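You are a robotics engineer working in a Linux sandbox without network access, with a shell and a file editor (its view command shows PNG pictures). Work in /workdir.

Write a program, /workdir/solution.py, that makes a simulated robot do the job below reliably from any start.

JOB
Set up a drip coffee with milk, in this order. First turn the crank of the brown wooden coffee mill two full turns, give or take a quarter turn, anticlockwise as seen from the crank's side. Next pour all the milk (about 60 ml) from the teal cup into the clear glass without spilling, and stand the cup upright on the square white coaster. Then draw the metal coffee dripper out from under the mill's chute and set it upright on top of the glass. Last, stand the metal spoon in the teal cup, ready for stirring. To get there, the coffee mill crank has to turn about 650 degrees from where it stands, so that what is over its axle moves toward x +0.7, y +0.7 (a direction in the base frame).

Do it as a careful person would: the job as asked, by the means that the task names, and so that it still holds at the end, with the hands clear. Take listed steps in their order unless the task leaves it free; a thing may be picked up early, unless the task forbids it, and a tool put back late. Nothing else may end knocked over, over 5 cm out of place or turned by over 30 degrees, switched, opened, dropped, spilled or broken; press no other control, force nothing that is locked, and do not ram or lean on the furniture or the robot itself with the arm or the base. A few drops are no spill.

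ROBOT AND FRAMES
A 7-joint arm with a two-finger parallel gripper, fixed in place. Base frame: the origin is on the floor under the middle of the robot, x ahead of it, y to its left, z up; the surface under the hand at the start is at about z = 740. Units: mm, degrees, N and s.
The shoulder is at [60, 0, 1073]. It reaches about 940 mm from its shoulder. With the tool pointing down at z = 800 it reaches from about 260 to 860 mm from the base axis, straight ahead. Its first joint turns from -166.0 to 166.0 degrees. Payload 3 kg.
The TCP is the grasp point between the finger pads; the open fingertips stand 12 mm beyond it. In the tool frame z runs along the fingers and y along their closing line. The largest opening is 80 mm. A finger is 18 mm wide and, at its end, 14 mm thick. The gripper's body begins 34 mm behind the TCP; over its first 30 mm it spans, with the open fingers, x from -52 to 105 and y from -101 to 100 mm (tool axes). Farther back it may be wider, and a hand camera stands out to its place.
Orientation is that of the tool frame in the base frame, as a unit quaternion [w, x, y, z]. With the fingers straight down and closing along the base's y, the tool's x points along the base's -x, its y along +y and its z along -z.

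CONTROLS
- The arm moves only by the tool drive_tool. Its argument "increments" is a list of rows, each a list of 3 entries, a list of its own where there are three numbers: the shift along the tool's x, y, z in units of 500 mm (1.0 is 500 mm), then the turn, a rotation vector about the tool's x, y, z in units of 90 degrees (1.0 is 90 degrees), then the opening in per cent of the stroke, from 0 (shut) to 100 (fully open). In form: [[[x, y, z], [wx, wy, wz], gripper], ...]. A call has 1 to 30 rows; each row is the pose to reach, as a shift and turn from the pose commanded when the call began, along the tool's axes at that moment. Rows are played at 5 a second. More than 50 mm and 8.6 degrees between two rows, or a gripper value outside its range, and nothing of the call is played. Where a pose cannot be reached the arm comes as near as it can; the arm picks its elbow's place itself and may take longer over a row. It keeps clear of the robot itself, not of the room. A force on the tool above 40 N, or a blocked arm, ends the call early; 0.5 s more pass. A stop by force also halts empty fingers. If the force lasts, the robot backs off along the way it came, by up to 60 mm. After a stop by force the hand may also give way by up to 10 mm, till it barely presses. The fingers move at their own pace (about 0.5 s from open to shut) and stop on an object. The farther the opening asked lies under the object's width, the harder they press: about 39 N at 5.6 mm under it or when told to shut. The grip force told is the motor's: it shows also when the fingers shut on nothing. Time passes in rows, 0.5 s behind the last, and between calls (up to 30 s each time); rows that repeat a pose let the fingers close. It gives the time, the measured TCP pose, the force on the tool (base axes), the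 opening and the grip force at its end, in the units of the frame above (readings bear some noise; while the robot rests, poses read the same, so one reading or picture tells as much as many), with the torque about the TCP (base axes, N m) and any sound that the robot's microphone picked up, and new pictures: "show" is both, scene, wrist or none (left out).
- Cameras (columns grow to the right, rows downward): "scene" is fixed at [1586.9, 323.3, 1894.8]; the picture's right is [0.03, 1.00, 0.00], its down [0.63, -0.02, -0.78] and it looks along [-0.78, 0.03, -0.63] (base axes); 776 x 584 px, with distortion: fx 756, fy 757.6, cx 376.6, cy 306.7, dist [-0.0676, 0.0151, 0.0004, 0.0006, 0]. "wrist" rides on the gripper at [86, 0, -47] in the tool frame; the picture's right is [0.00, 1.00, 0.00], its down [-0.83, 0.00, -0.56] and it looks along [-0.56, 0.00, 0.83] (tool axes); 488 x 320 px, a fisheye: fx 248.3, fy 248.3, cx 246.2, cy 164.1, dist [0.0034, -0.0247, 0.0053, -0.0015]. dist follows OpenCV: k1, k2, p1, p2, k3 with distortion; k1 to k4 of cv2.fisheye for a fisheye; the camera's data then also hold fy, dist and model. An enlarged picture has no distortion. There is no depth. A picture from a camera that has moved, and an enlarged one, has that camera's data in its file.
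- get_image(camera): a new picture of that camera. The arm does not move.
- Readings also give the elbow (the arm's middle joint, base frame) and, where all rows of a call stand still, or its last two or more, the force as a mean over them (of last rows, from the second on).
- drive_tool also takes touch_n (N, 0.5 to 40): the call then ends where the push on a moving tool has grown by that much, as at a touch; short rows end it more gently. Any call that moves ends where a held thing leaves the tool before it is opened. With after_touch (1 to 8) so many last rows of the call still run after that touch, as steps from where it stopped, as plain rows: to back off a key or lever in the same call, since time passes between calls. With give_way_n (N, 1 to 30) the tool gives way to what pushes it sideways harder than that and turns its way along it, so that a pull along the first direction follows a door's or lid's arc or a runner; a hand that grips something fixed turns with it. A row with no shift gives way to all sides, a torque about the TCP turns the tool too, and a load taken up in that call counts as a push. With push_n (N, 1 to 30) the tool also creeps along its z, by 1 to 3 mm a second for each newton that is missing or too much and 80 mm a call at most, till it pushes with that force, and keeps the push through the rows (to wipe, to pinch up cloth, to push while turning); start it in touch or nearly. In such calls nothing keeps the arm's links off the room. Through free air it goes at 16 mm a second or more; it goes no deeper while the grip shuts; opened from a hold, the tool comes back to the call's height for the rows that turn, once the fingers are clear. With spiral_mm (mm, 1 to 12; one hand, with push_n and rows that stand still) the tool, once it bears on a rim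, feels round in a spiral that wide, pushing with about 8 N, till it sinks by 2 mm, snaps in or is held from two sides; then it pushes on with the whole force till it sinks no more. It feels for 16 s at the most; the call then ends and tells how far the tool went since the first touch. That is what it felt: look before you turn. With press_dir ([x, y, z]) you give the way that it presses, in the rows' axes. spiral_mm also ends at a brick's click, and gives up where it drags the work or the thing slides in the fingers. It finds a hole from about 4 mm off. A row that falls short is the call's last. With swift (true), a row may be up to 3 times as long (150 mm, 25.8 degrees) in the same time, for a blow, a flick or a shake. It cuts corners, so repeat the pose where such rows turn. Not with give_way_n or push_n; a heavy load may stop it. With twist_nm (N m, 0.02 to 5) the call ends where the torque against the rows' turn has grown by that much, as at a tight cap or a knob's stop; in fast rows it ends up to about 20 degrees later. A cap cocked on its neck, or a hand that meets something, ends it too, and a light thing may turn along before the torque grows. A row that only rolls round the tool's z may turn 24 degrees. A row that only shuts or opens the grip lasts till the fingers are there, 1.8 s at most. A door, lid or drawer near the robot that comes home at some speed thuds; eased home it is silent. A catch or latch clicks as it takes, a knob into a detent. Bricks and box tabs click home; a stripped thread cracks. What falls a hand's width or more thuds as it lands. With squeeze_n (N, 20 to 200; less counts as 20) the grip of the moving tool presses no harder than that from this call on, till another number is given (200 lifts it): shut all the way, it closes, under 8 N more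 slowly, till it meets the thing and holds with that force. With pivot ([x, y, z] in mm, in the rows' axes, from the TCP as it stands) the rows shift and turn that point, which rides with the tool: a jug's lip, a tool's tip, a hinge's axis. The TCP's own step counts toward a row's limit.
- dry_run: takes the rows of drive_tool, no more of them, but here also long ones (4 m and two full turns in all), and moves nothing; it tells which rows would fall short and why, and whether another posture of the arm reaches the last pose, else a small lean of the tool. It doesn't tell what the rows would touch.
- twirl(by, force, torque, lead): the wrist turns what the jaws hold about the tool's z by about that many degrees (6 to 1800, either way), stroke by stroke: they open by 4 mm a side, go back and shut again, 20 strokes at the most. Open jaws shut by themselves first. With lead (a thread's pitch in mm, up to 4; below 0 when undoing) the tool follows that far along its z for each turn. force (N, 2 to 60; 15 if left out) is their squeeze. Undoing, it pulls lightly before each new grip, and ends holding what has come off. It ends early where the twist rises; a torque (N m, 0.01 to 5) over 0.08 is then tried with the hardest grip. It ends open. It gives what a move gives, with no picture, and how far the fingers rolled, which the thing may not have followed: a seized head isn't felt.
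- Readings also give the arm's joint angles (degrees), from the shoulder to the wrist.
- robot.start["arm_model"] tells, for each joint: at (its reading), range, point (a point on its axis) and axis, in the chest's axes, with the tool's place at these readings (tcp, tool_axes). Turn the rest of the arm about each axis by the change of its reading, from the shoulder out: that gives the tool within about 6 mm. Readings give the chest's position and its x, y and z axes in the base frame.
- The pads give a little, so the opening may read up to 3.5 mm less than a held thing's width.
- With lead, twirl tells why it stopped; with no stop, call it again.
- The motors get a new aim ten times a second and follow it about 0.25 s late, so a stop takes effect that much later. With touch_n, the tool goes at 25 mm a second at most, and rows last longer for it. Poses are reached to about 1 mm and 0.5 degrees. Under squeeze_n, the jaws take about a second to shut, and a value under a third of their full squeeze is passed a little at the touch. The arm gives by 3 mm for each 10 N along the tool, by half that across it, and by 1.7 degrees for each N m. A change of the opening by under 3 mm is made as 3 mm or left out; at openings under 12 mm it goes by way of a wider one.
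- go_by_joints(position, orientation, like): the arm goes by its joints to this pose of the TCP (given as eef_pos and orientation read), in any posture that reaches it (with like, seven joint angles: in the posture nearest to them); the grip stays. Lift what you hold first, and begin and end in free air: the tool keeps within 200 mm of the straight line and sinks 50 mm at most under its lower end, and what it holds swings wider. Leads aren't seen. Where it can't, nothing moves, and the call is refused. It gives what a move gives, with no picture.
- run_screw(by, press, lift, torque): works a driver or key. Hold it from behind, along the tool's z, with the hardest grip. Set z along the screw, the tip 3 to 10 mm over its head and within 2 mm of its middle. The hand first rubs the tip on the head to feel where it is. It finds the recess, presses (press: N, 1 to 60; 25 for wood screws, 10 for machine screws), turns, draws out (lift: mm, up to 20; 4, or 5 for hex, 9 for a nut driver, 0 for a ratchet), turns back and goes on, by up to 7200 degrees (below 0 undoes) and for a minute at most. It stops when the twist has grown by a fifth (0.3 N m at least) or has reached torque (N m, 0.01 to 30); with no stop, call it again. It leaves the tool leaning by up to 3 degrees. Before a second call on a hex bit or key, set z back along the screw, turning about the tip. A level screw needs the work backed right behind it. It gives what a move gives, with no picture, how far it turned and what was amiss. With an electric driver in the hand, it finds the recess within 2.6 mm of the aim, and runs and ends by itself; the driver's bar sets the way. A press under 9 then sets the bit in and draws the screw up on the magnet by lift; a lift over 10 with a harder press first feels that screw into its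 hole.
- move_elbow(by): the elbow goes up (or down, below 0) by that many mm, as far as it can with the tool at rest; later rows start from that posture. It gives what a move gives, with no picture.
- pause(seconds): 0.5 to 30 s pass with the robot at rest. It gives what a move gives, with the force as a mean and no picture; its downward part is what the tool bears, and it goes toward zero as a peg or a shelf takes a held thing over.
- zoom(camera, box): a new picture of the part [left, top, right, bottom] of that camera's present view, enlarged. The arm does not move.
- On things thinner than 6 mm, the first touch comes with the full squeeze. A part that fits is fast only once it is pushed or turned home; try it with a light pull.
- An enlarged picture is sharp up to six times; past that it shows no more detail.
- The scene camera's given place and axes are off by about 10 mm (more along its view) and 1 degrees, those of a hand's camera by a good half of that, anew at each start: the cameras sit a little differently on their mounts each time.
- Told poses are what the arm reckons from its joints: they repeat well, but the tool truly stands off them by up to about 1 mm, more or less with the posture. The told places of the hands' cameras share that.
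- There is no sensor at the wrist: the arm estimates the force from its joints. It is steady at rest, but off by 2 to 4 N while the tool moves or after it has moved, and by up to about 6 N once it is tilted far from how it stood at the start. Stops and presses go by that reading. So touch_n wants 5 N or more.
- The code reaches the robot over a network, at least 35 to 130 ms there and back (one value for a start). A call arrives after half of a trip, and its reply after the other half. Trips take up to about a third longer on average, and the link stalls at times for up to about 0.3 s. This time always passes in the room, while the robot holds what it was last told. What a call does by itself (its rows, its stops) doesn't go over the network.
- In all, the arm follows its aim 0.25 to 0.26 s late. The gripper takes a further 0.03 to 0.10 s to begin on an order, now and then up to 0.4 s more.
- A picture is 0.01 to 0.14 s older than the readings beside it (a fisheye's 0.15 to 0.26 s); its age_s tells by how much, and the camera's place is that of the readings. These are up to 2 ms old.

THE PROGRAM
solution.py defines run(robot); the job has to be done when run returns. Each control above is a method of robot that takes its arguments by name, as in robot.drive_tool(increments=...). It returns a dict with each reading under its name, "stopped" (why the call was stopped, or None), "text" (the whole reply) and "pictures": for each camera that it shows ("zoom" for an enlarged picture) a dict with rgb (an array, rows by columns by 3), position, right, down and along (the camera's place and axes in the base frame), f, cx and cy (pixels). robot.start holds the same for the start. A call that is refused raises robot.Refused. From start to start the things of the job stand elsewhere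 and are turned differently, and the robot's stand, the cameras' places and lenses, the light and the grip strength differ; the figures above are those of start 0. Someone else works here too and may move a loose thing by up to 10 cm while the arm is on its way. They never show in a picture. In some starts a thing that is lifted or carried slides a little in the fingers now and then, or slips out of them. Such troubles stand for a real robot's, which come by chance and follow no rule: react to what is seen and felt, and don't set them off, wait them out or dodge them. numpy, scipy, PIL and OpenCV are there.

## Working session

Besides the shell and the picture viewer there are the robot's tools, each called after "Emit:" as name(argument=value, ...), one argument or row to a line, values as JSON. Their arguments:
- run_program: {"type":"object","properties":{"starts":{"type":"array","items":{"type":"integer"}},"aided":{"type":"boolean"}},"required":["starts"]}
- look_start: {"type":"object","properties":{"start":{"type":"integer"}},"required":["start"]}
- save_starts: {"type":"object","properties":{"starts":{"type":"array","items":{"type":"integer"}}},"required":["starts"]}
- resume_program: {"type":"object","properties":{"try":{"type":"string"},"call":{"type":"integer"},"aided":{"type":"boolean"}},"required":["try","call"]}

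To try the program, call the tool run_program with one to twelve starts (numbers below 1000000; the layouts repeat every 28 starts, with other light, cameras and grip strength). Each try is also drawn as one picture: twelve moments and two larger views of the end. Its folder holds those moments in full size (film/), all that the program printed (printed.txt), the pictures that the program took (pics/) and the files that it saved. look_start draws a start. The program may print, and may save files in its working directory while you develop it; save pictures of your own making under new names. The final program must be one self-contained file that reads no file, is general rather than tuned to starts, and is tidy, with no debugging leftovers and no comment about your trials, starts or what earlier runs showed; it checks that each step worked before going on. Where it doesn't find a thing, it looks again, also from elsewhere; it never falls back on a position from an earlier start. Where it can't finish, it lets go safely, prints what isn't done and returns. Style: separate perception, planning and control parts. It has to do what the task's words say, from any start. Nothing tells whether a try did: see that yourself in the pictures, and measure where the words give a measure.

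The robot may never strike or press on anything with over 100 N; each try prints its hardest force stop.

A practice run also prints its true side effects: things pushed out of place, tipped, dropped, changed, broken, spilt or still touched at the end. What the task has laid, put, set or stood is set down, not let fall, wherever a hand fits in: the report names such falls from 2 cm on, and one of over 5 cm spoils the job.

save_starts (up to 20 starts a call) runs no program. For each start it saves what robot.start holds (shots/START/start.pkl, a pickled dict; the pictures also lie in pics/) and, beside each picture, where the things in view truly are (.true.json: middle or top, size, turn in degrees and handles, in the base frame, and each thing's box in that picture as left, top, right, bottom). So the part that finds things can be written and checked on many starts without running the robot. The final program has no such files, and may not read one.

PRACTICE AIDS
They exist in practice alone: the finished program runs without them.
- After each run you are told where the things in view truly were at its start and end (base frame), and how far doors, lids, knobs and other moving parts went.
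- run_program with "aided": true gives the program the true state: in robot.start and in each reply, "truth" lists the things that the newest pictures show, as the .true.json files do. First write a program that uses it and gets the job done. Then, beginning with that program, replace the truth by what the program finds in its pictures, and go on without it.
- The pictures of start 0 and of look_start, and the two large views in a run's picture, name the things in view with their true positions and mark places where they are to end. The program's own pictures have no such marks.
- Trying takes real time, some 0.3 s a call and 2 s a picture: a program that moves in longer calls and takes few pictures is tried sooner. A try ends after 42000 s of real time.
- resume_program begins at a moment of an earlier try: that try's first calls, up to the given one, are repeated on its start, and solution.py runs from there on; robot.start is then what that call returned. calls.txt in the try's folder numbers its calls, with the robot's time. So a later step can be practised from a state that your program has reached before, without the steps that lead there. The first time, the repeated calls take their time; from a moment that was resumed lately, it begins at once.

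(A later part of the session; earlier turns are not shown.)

View /workdir/pics/a.png

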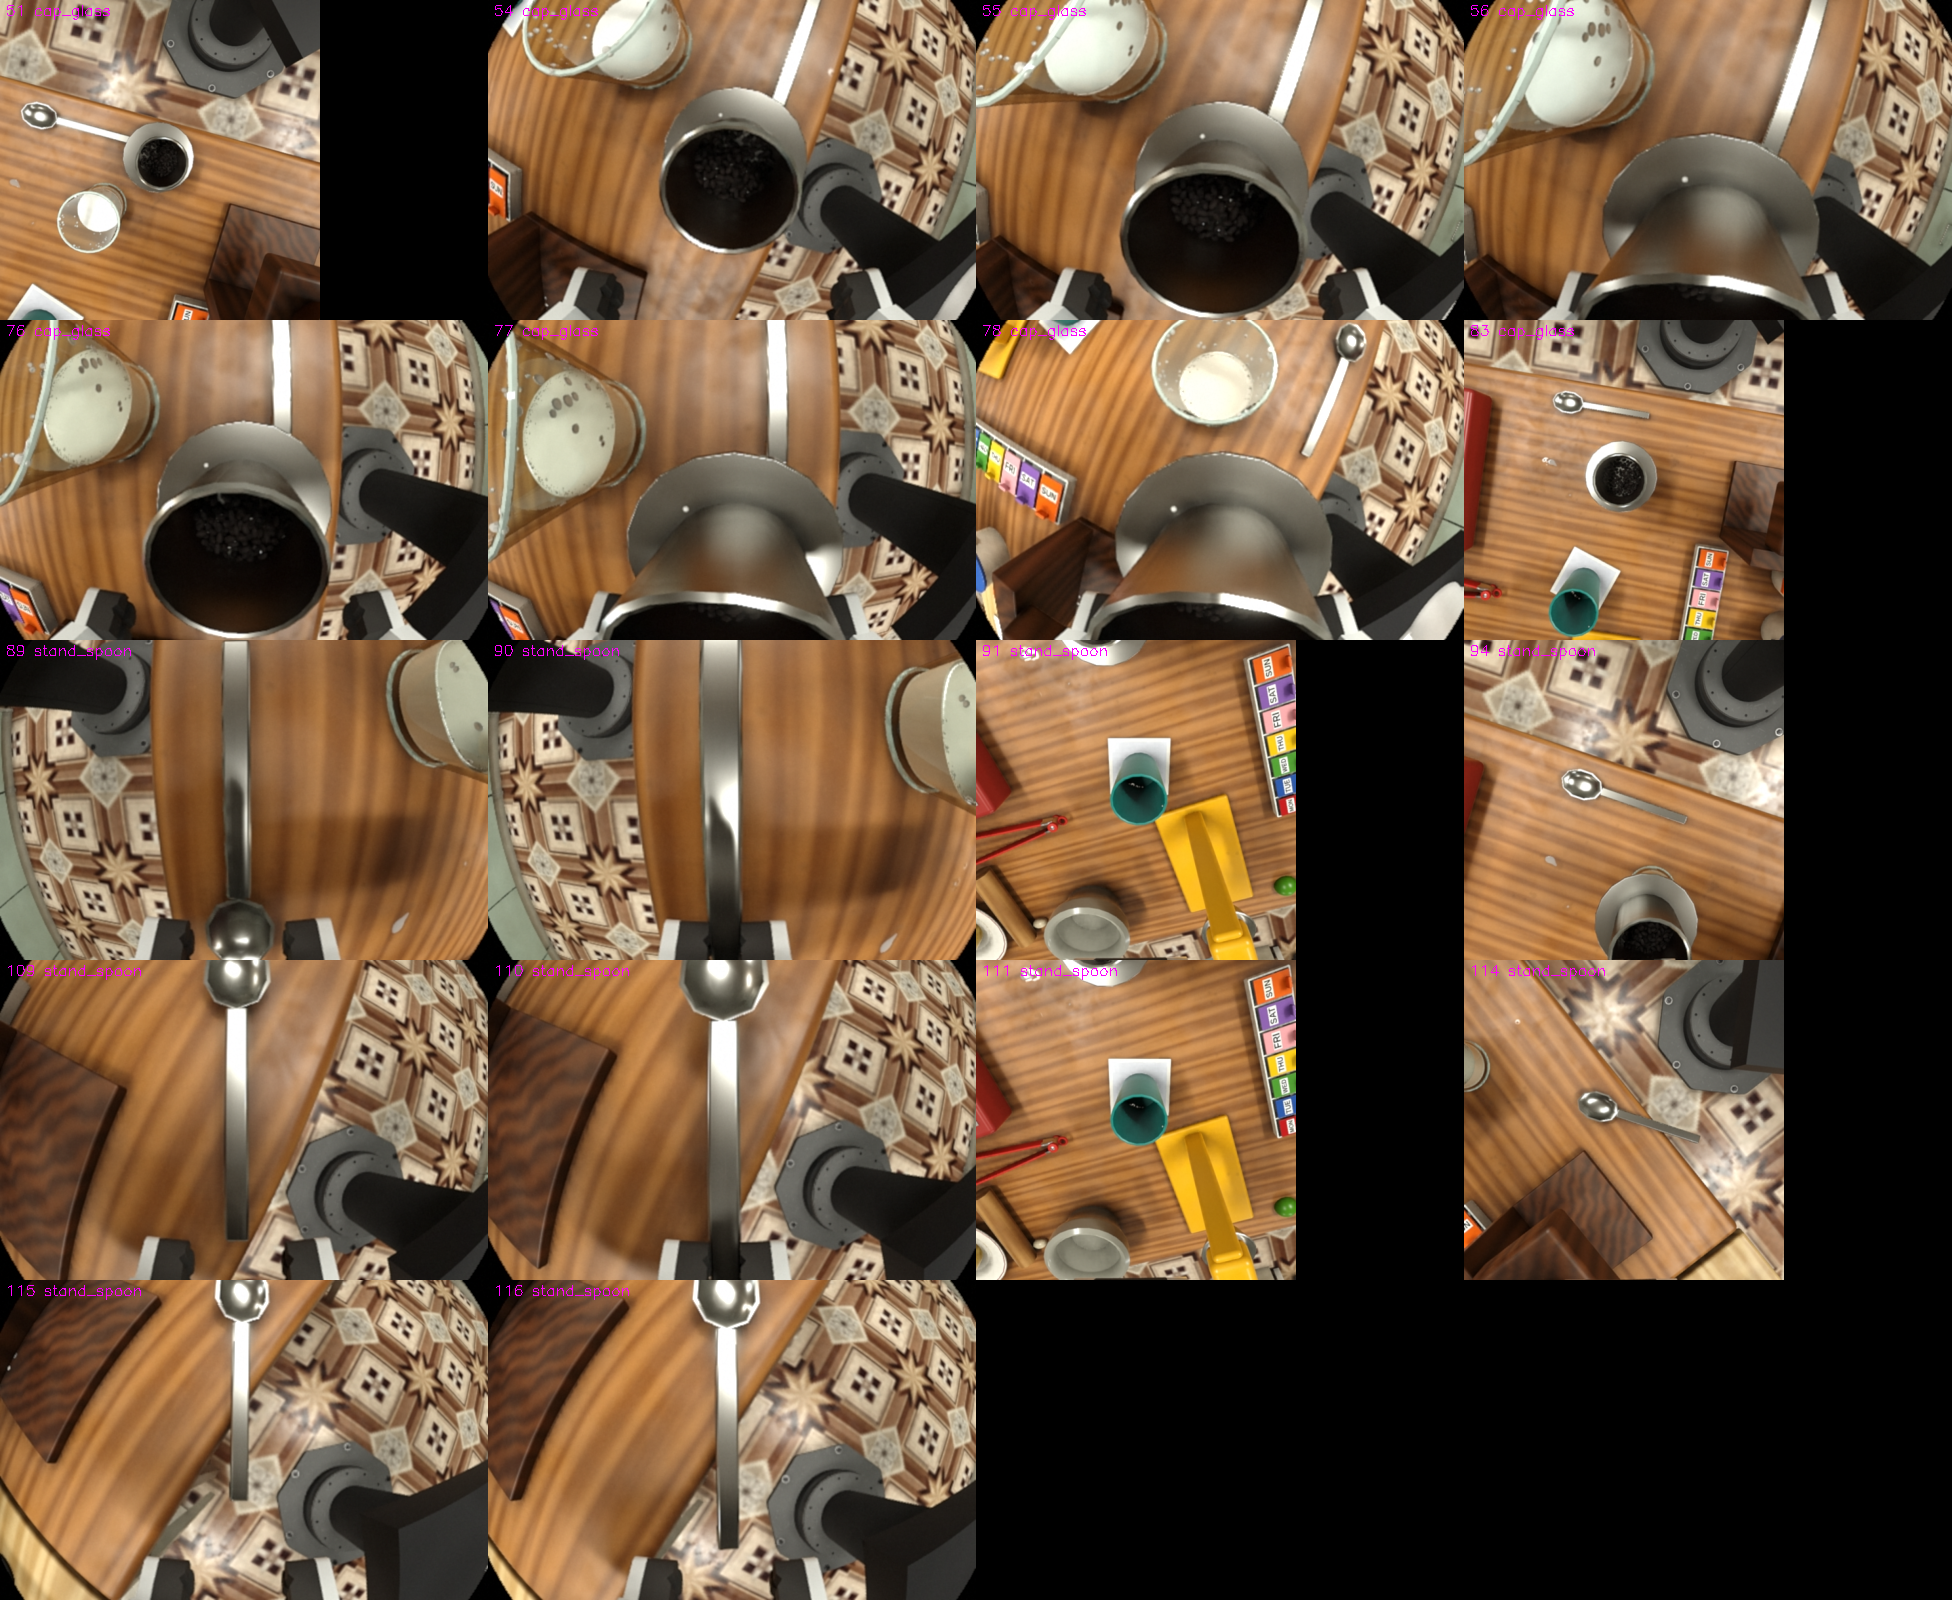

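```bash
cd /workdir && awk '($1>=409 && $1<=418)||($1>=440&&$1<=447)||($1>=469&&$1<=480)||($1>=502&&$1<=511)' runs/023_start50/moves.txt | cut -c1-200; grep -n -E "^ *(41[0-5]|44[1-4]|50[3-8])[ .:]" runs/023_start50/calls.txt | cut -c1-420; grep -c "left the tool" runs/02[0-3]*/dev.txt runs/019*/dev.txt
```

```text
410 drive_tool 6786 673.9 [492. 132. 756.] [ 12.  27.   2. 135.  32.  32.  30.] [-0. -1.  1.] 32.3 
411 drive_tool 6791 675.2 [492. 132. 756.] [ 12.  27.   2. 135.  32.  32.  30.] [-0. -1.  2.] 9.9 
412 drive_tool 6795 676.4 [492. 131. 781.] [ 13.  23.   1. 136.  30.  35.  32.] [-0. -1.  1.] 9.9 
413 pause 6798 677.4 [493. 131. 781.] [ 13.  23.   1. 136.  30.  35.  32.] [-0. -1.  1.] 9.9 
415 drive_tool 6803 678.8 [492. 132. 836.] [ 14.  14.  -1. 138.  26.  41.  36.] [-0. -1.  1.] 0.0 stopped in row 4: the held thing left the tool; the commanded pose is now the measured one
416 move_elbow 6805 679.6 [492. 132. 836.] [ 14.  14.  -1. 138.  26.  41.  36.] [-0. -1.  1.] 0.0 
417 pause 6807 680.7 [492. 132. 836.] [ 14.  14.  -1. 138.  26.  41.  36.] [-0. -1.  1.] 0.0 
418 drive_tool 6812 682.5 [507. 117. 905.] [ 13.   7.  -3. 136.  21.  51.  40.] [-1. -0.  2.] 0.0 
441 drive_tool 6931 725.6 [510. 112. 785.] [  6.  30.  -1. 124.  35.  58.  23.] [-1. -2.  0.] 32.1 
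442 drive_tool 6937 727.8 [495. 128. 757.] [  7.  32.   0. 126.  38.  54.  22.] [-1. -1.  1.] 32.1 
443 drive_tool 6941 728.9 [495. 128. 757.] [  7.  32.   0. 126.  38.  54.  22.] [-1. -1.  2.] 10.1 
444 drive_tool 6946 730.1 [494. 128. 781.] [  7.  29.   0. 127.  37.  56.  24.] [-0. -2. -0.] 0.0 stopped in row 3: the held thing left the tool; the commanded pose is now the measured one
445 move_elbow 6948 730.9 [494. 128. 781.] [  7.  29.   0. 127.  37.  56.  24.] [-0. -2. -0.] 0.0 
446 pause 6951 732.0 [494. 128. 781.] [  7.  29.   0. 127.  37.  56.  24.] [-0. -2. -0.] 0.0 
447 drive_tool 6956 733.8 [520. 101. 840.] [  5.  23.  -2. 124.  32.  64.  27.] [-1. -2.  0.] 0.0 
470 drive_tool 7085 781.9 [500. 126. 756.] [ 14.  28.  -1. 134.  33.  34.  30.] [-0. -1.  2.] 32.1 
471 drive_tool 7088 783.0 [500. 125. 756.] [ 14.  28.  -1. 134.  33.  34.  30.] [-0. -1.  2.] 9.9 
472 drive_tool 7093 784.2 [500. 126. 781.] [ 15.  24.  -2. 135.  31.  36.  32.] [-2. -1.  1.] 9.9 
473 pause 7096 785.3 [500. 126. 781.] [ 15.  24.  -2. 135.  31.  36.  32.] [-2. -1.  0.] 9.9 
475 drive_tool 7109 789.2 [420. 212. 942.] [ 22.  -4.   3. 144.  21.  54.  43.] [-1. -2. -0.] 9.9 
476 drive_tool 7121 793.0 [353. 283. 778.] [ 29.  20.  11. 145.  28.  29.  34.] [-2. -1. -0.] 9.9 
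477 drive_tool 7125 794.0 [354. 283. 769.] [ 29.  21.  12. 144.  29.  28.  33.] [ 0. -1.  2.] 9.9 
478 drive_tool 7135 796.5 [354. 283. 757.] [ 28.  23.  12. 144.  30.  26.  32.] [-1.  0.  2.] 9.9 stopped in row 10: the force on the tool changed by as much as was asked; the commanded pose now lies 
479 drive_tool 7139 797.7 [354. 283. 757.] [ 28.  23.  12. 144.  30.  26.  32.] [-1.  0.  2.] 32.1 
480 drive_tool 7145 799.4 [370. 277. 819.] [ 28.  13.  10. 145.  26.  36.  35.] [-1. -1.  2.] 32.1 
503 drive_tool 7249 834.8 [285. 308. 756.] [ 62.  22.   1. 148. -84.  38. -17.] [-1. -1.  2.] 32.1 
504 drive_tool 7254 836.0 [285. 308. 756.] [ 62.  22.   1. 148. -84.  38. -17.] [-0. -1.  2.] 10.1 
505 drive_tool 7259 837.4 [247. 322. 782.] [ 64.  17.   5. 150. -75.  41. -20.] [-1.  0.  1.] 10.1 
506 pause 7262 838.4 [247. 322. 782.] [ 64.  17.   5. 150. -75.  41. -20.] [-1.  0.  0.] 10.1 
508 drive_tool 7268 839.7 [247. 321. 835.] [ 63.   6.   7. 154. -67.  43. -30.] [-1. -1. -0.] 0.0 stopped in row 3: the held thing left the tool; the commanded pose is now the measured one
509 move_elbow 7270 840.6 [247. 321. 835.] [ 63.   6.   7. 154. -67.  43. -30.] [-0. -0. -0.] 0.0 
510 pause 7273 841.6 [247. 321. 835.] [ 63.   6.   7. 154. -67.  43. -30.] [-0. -0. -0.] 0.0 
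511 drive_tool 7279 843.4 [212. 334. 894.] [ 67.  -5.  12. 156. -52.  49. -40.] [-0. -2.  1.] 0.0 
410:410 673.9 s drive_tool
411:411 675.2 s drive_tool
412:412 676.4 s drive_tool
413:413 677.4 s pause
414:414 677.5 s get_image
415:415 678.8 s drive_tool
441:441 725.6 s drive_tool
442:442 727.8 s drive_tool
443:443 728.9 s drive_tool
444:444 730.1 s drive_tool
503:503 834.8 s drive_tool
504:504 836.0 s drive_tool
505:505 837.4 s drive_tool
506:506 838.4 s pause
507:507 838.5 s get_image
508:508 839.7 s drive_tool
runs/020_start1/dev.txt:0
runs/021_start0/dev.txt:0
runs/021_start1/dev.txt:0
runs/021_start10/dev.txt:0
runs/021_start20/dev.txt:0
runs/021_start22/dev.txt:0
runs/021_start4/dev.txt:2
runs/021_start5/dev.txt:0
runs/021_start7/dev.txt:0
runs/023_start1/dev.txt:0
runs/023_start19/dev.txt:0
runs/023_start24/dev.txt:0
runs/023_start26/dev.txt:0
runs/023_start27/dev.txt:0
runs/023_start4/dev.txt:0
runs/023_start48/dev.txt:0
runs/023_start50/dev.txt:6
runs/019_start0/dev.txt:0
runs/019_start1/dev.txt:0
runs/019_start10/dev.txt:0
runs/019_start20/dev.txt:0
runs/019_start22/dev.txt:0
runs/019_start4/dev.txt:0
runs/019_start5/dev.txt:0
runs/019_start7/dev.txt:0
```

```bash
cd /workdir && cat runs/023_start4/dev.txt | cut -c1-200 | head -120
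```

```text
== survey call 0 pic 0 0s
   sketch True 19s ('mill', array([1.5, 3.7, 0. ]), 135.0) ('cup', array([-3.2, -1.8,  0. ]), 0) ('glass', array([-2. ,  1.9,  0. ]), 0)
   sketch True 156s ('mill', array([1.5, 2.4, 0. ]), 135.0) ('cup', array([0.8, 0.4, 0. ]), 0) ('glass', array([-0.8,  0.9,  0. ]), 0)
   crank 11 70 true 70.0 score 0.50 mill 0.39 [-0.7 -0.   0. ] 0.0 pic 10
   survey True 187s ('mill', array([-0.7, -0. ,  0. ]), 0.0) ('cup', array([0.8, 0.4, 0. ]), 0) ('glass', array([-0.8,  0.9,  0. ]), 0) ('dripper', array([-0.2, -0.5,  0. ]), 0) ('coaster', array([-0.
== grind call 33 pic 11 471s
   crank 4 71 true 70.0 score 0.50 mill 0.35 [0.2 0.1 0. ] 0.0 pic 14
   plan take the knob cost 18.0 aim [-135.   58.] call 45
   crank 1 72 true 70.0 score 0.54 mill 0.25 [0.2 0.1 0. ] 0.0 pic 15
   crank 7 71 true 70.0 score 0.54 mill 0.31 [0.2 0.1 0. ] 0.0 pic 15
NOTE posture 72 [-11. -18.   4. 172. -95.  44.  41.]
NOTE posture 73 [-11. -18.   3. 172. -95.  44.  41.]
NOTE posture 104 [-13. -18.   6. 172. -94.  44.  41.]
NOTE posture 105 [-13. -18.   6. 172. -94.  44.  41.]
== grind call 112 pic 16 969s
   crank 4 35 true 755.0 score 0.46 mill 0.35 [ 1.  -0.8  0. ] 0.2 pic 19
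== empty_cup call 125 pic 20 1007s
   find coaster 2 True score 0.90 shift 1.6 err [ 0.5 -0.5  0. ] 0 pic 21 call 131
   find cup 2 True score 0.65 shift 1.3 err [ 1.  -0.8  0. ] 0 pic 23 call 137
   find glass 2 True score 0.90 shift 1.3 err [0.5 0.4 0. ] 0 pic 25 call 143
   plan take the cup cost 6.0 aim [-137.  158.] call 143
   find cup 1 True score 0.65 shift 1.5 err [0.2 0.4 0. ] 0 pic 26 call 148
   find cup 1 True score 0.63 shift 0.5 err [-0.2  0.4  0. ] 0 pic 27 call 152
   in hand cup [ 0.3 -0.4  0.8] tilt 0 w 65.7 pic 28
   plan bring the cup to the glass cost 5.1 aim [-137.  158.] call 158
   in hand cup [0.2 0.  0.9] tilt 0 w 65.7 pic 29
   in hand cup [ 0.1 -0.1  0.9] tilt 0 w 65.7 pic 30
   find glass 1 True score 0.74 shift 2.4 err [-1.5  1.7  0. ] 0 pic 30 call 163
   in hand cup [ 0.  -0.7  0.5] tilt 40 w 65.7 pic 31
   in hand cup [ 0.  -0.7  0.5] tilt 40 w 65.7 pic 32
   find glass 1 True score 0.85 shift 0.5 err [-1.   1.7  0. ] 0 pic 32 call 168
   plan bring the cup to the coaster cost 3.1 aim [81. 52.] call 173
   in hand cup [-0.1 -0.6  0.8] tilt 0 w 65.7 pic 33
   in hand cup [-0.1 -0.6  0.8] tilt 0 w 65.7 pic 34
   find coaster 1 True score 0.90 shift 0.2 err [ 0.5 -0.2  0. ] 0 pic 34 call 179
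   in hand cup [ 0.4 -1.   1. ] tilt 0 w 65.7 pic 35
   in hand cup [ 0.4 -1.   1. ] tilt 0 w 65.7 pic 36
   find coaster 1 True score 0.85 shift 0.9 err [0.2 0.6 0. ] 0 pic 36 call 184
  STOP 187 stopped in row 11: the force on the tool changed by as much as was ask [ 209. -385.  828.] [-1. -1.  2.]
== empty_cup call 189 pic 37 2518s
   find coaster 2 True score 0.86 shift 0.7 err [0.6 0.  0. ] 0 pic 38 call 196
   find cup 2 True score 0.85 shift 2.3 err [ 0.9 -0.4  0. ] 0 pic 40 call 202
   shows_milk False 0s
== cap_glass call 202 pic 41 2997s
   find dripper 2 True score 0.61 shift 2.3 err [-1.2  0.4  0. ] 0 pic 42 call 208
   find glass 2 True score 0.54 shift 2.0 err [0.5 0.4 0. ] 0 pic 44 call 214
   shows_milk True 0s
   find spoon 2 True score 0.60 shift 1.8 err [ 1.1 -0.2  0. ] -0.2 pic 46 call 220
   plan take the dripper cost 24.3 aim [-97.   5.] call 220
   find dripper 1 True score 0.55 shift 0.6 err [-1.4  0.9  0. ] 0 pic 47 call 225
   find dripper 1 True score 0.56 shift 0.7 err [-2.1  0.9  0. ] 0 pic 48 call 229
   in hand dripper [ 3.4 -6.6  1. ] tilt 1 w 61.9 pic 49
  STOP 238 stopped in row 5: the force on the tool changed by as much as was aske [ 296. -106.  804.] [ 5.  2. -0.]
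== cap_glass call 240 pic 50 4601s
   find dripper 2 True score 0.50 shift 9.6 err [-0.5  3.2  3. ] 0 pic 51 call 247
   find glass 2 True score 0.53 shift 0.2 err [0.8 0.4 0. ] 0 pic 53 call 253
   shows_milk True 0s
   plan take the dripper cost 7.4 aim [-114.   52.] call 253
NOTE find dripper 1 True score 0.38 shift 2.5 err [-3.   3.2  3. ] 0 pic 54 call 258
NOTE find dripper 1 True score 0.32 shift 1.4 err [-1.7  3.8  3. ] 0 pic 55 call 262
NOTE in hand dripper [-1.  -3.7 10.3] tilt 8 w 61.2 pic 56
PRINT While trying to set the dripper on the glass: the dripper has slid in the fingers
== recover call 270 pic 57 5369s
== cap_glass call 273 pic 57 5422s
   find dripper 2 True score 0.82 shift 15.6 err [0.1 0.5 0. ] 0 pic 58 call 280
   find glass 2 True score 0.55 shift 0.5 err [0.8 0.9 0. ] 0 pic 60 call 286
   shows_milk True 0s
   plan take the dripper cost 7.7 aim [-114.   52.] call 286
   find dripper 1 True score 0.70 shift 1.5 err [-1.3 -0.   0. ] 0 pic 61 call 291
   find dripper 1 True score 0.55 shift 0.6 err [-1.8  0.1  0. ] 0 pic 62 call 295
   in hand dripper [ 0.6  0.1 -0. ] tilt 0 w 62.1 pic 63
   plan bring the dripper to the glass cost 5.2 aim [-114.   52.] call 301
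   in hand dripper [ 0.7 -0.4  0.6] tilt 0 w 62.1 pic 64
   in hand dripper [ 0.8 -0.4  0.7] tilt 0 w 62.1 pic 65
   find glass 1 True score 0.56 shift 2.4 err [-1.5  1.7  0. ] 0 pic 65 call 307
   in hand dripper [ 0.8 -0.2  0.7] tilt 0 w 62.1 pic 66
   in hand dripper [ 0.8 -0.2  0.7] tilt 0 w 62.1 pic 67
   find glass 1 True score 0.59 shift 0.4 err [-1.8  1.4  0. ] 0 pic 67 call 312
  STOP 315 stopped in row 12: the force on the tool changed by as much as was ask [ 323. -531.  880.] [2. 2. 1.]
== cap_glass call 317 pic 68 6014s
   find dripper 2 True score 0.84 shift 2.0 err [ 0.9 -0.1  0. ] 0 pic 69 call 324
== stand_spoon call 324 pic 70 6040s
   find cup 2 True score 0.85 shift 0.0 err [ 0.9 -0.4  0. ] 0 pic 71 call 330
   find spoon 2 True score 0.59 shift 0.1 err [ 1.2 -0.2  0. ] -0.3 pic 73 call 336
   plan take the spoon cost 8.8 aim [-114.  165.] call 336
   find spoon 1 True score 0.64 shift 3.8 err [1.9 3.4 0. ] 0.0 pic 74 call 341
   find spoon 1 True score 0.69 shift 0.4 err [1.6 3.2 0. ] -0.0 pic 75 call 345
   in hand spoon [-1.7 -3.1 -0.5] tilt 0 w 9.9 pic 76
   plan bring the spoon to the cup cost 3.3 aim [-114.  165.] call 351
   in hand spoon [-0.8 -3.1  0.3] tilt 0 w 9.9 pic 77
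   in hand spoon [-0.8 -3.1  0.3] tilt 0 w 9.9 pic 78
   find cup 1 True score 0.87 shift 2.8 err [-1.2  1.5  0. ] 0 pic 78 call 356
  STOP 359 stopped in row 10: the force on the tool changed by as much as was ask [ 215. -367.  874.] [-0. -2.  2.]
   in hand spoon [-0.4 -0.3 -2.4] tilt 77 w 9.9 pic 79
   shows_cup True 0s
== stand_spoon call 363 pic 80 6249s
   find cup 2 True score 0.81 shift 4.2 err [1.6 0.3 0. ] 0 pic 81 call 370
   shows_spoon_in_cup True 0s
   find dripper 2 True score 0.85 shift 0.4 err [ 1.  -0.4  0. ] 0 pic 83 call 376
== recover call 376 pic 84 6299s
PRINT The drip coffee is set up
rss 533 cpu 156
```

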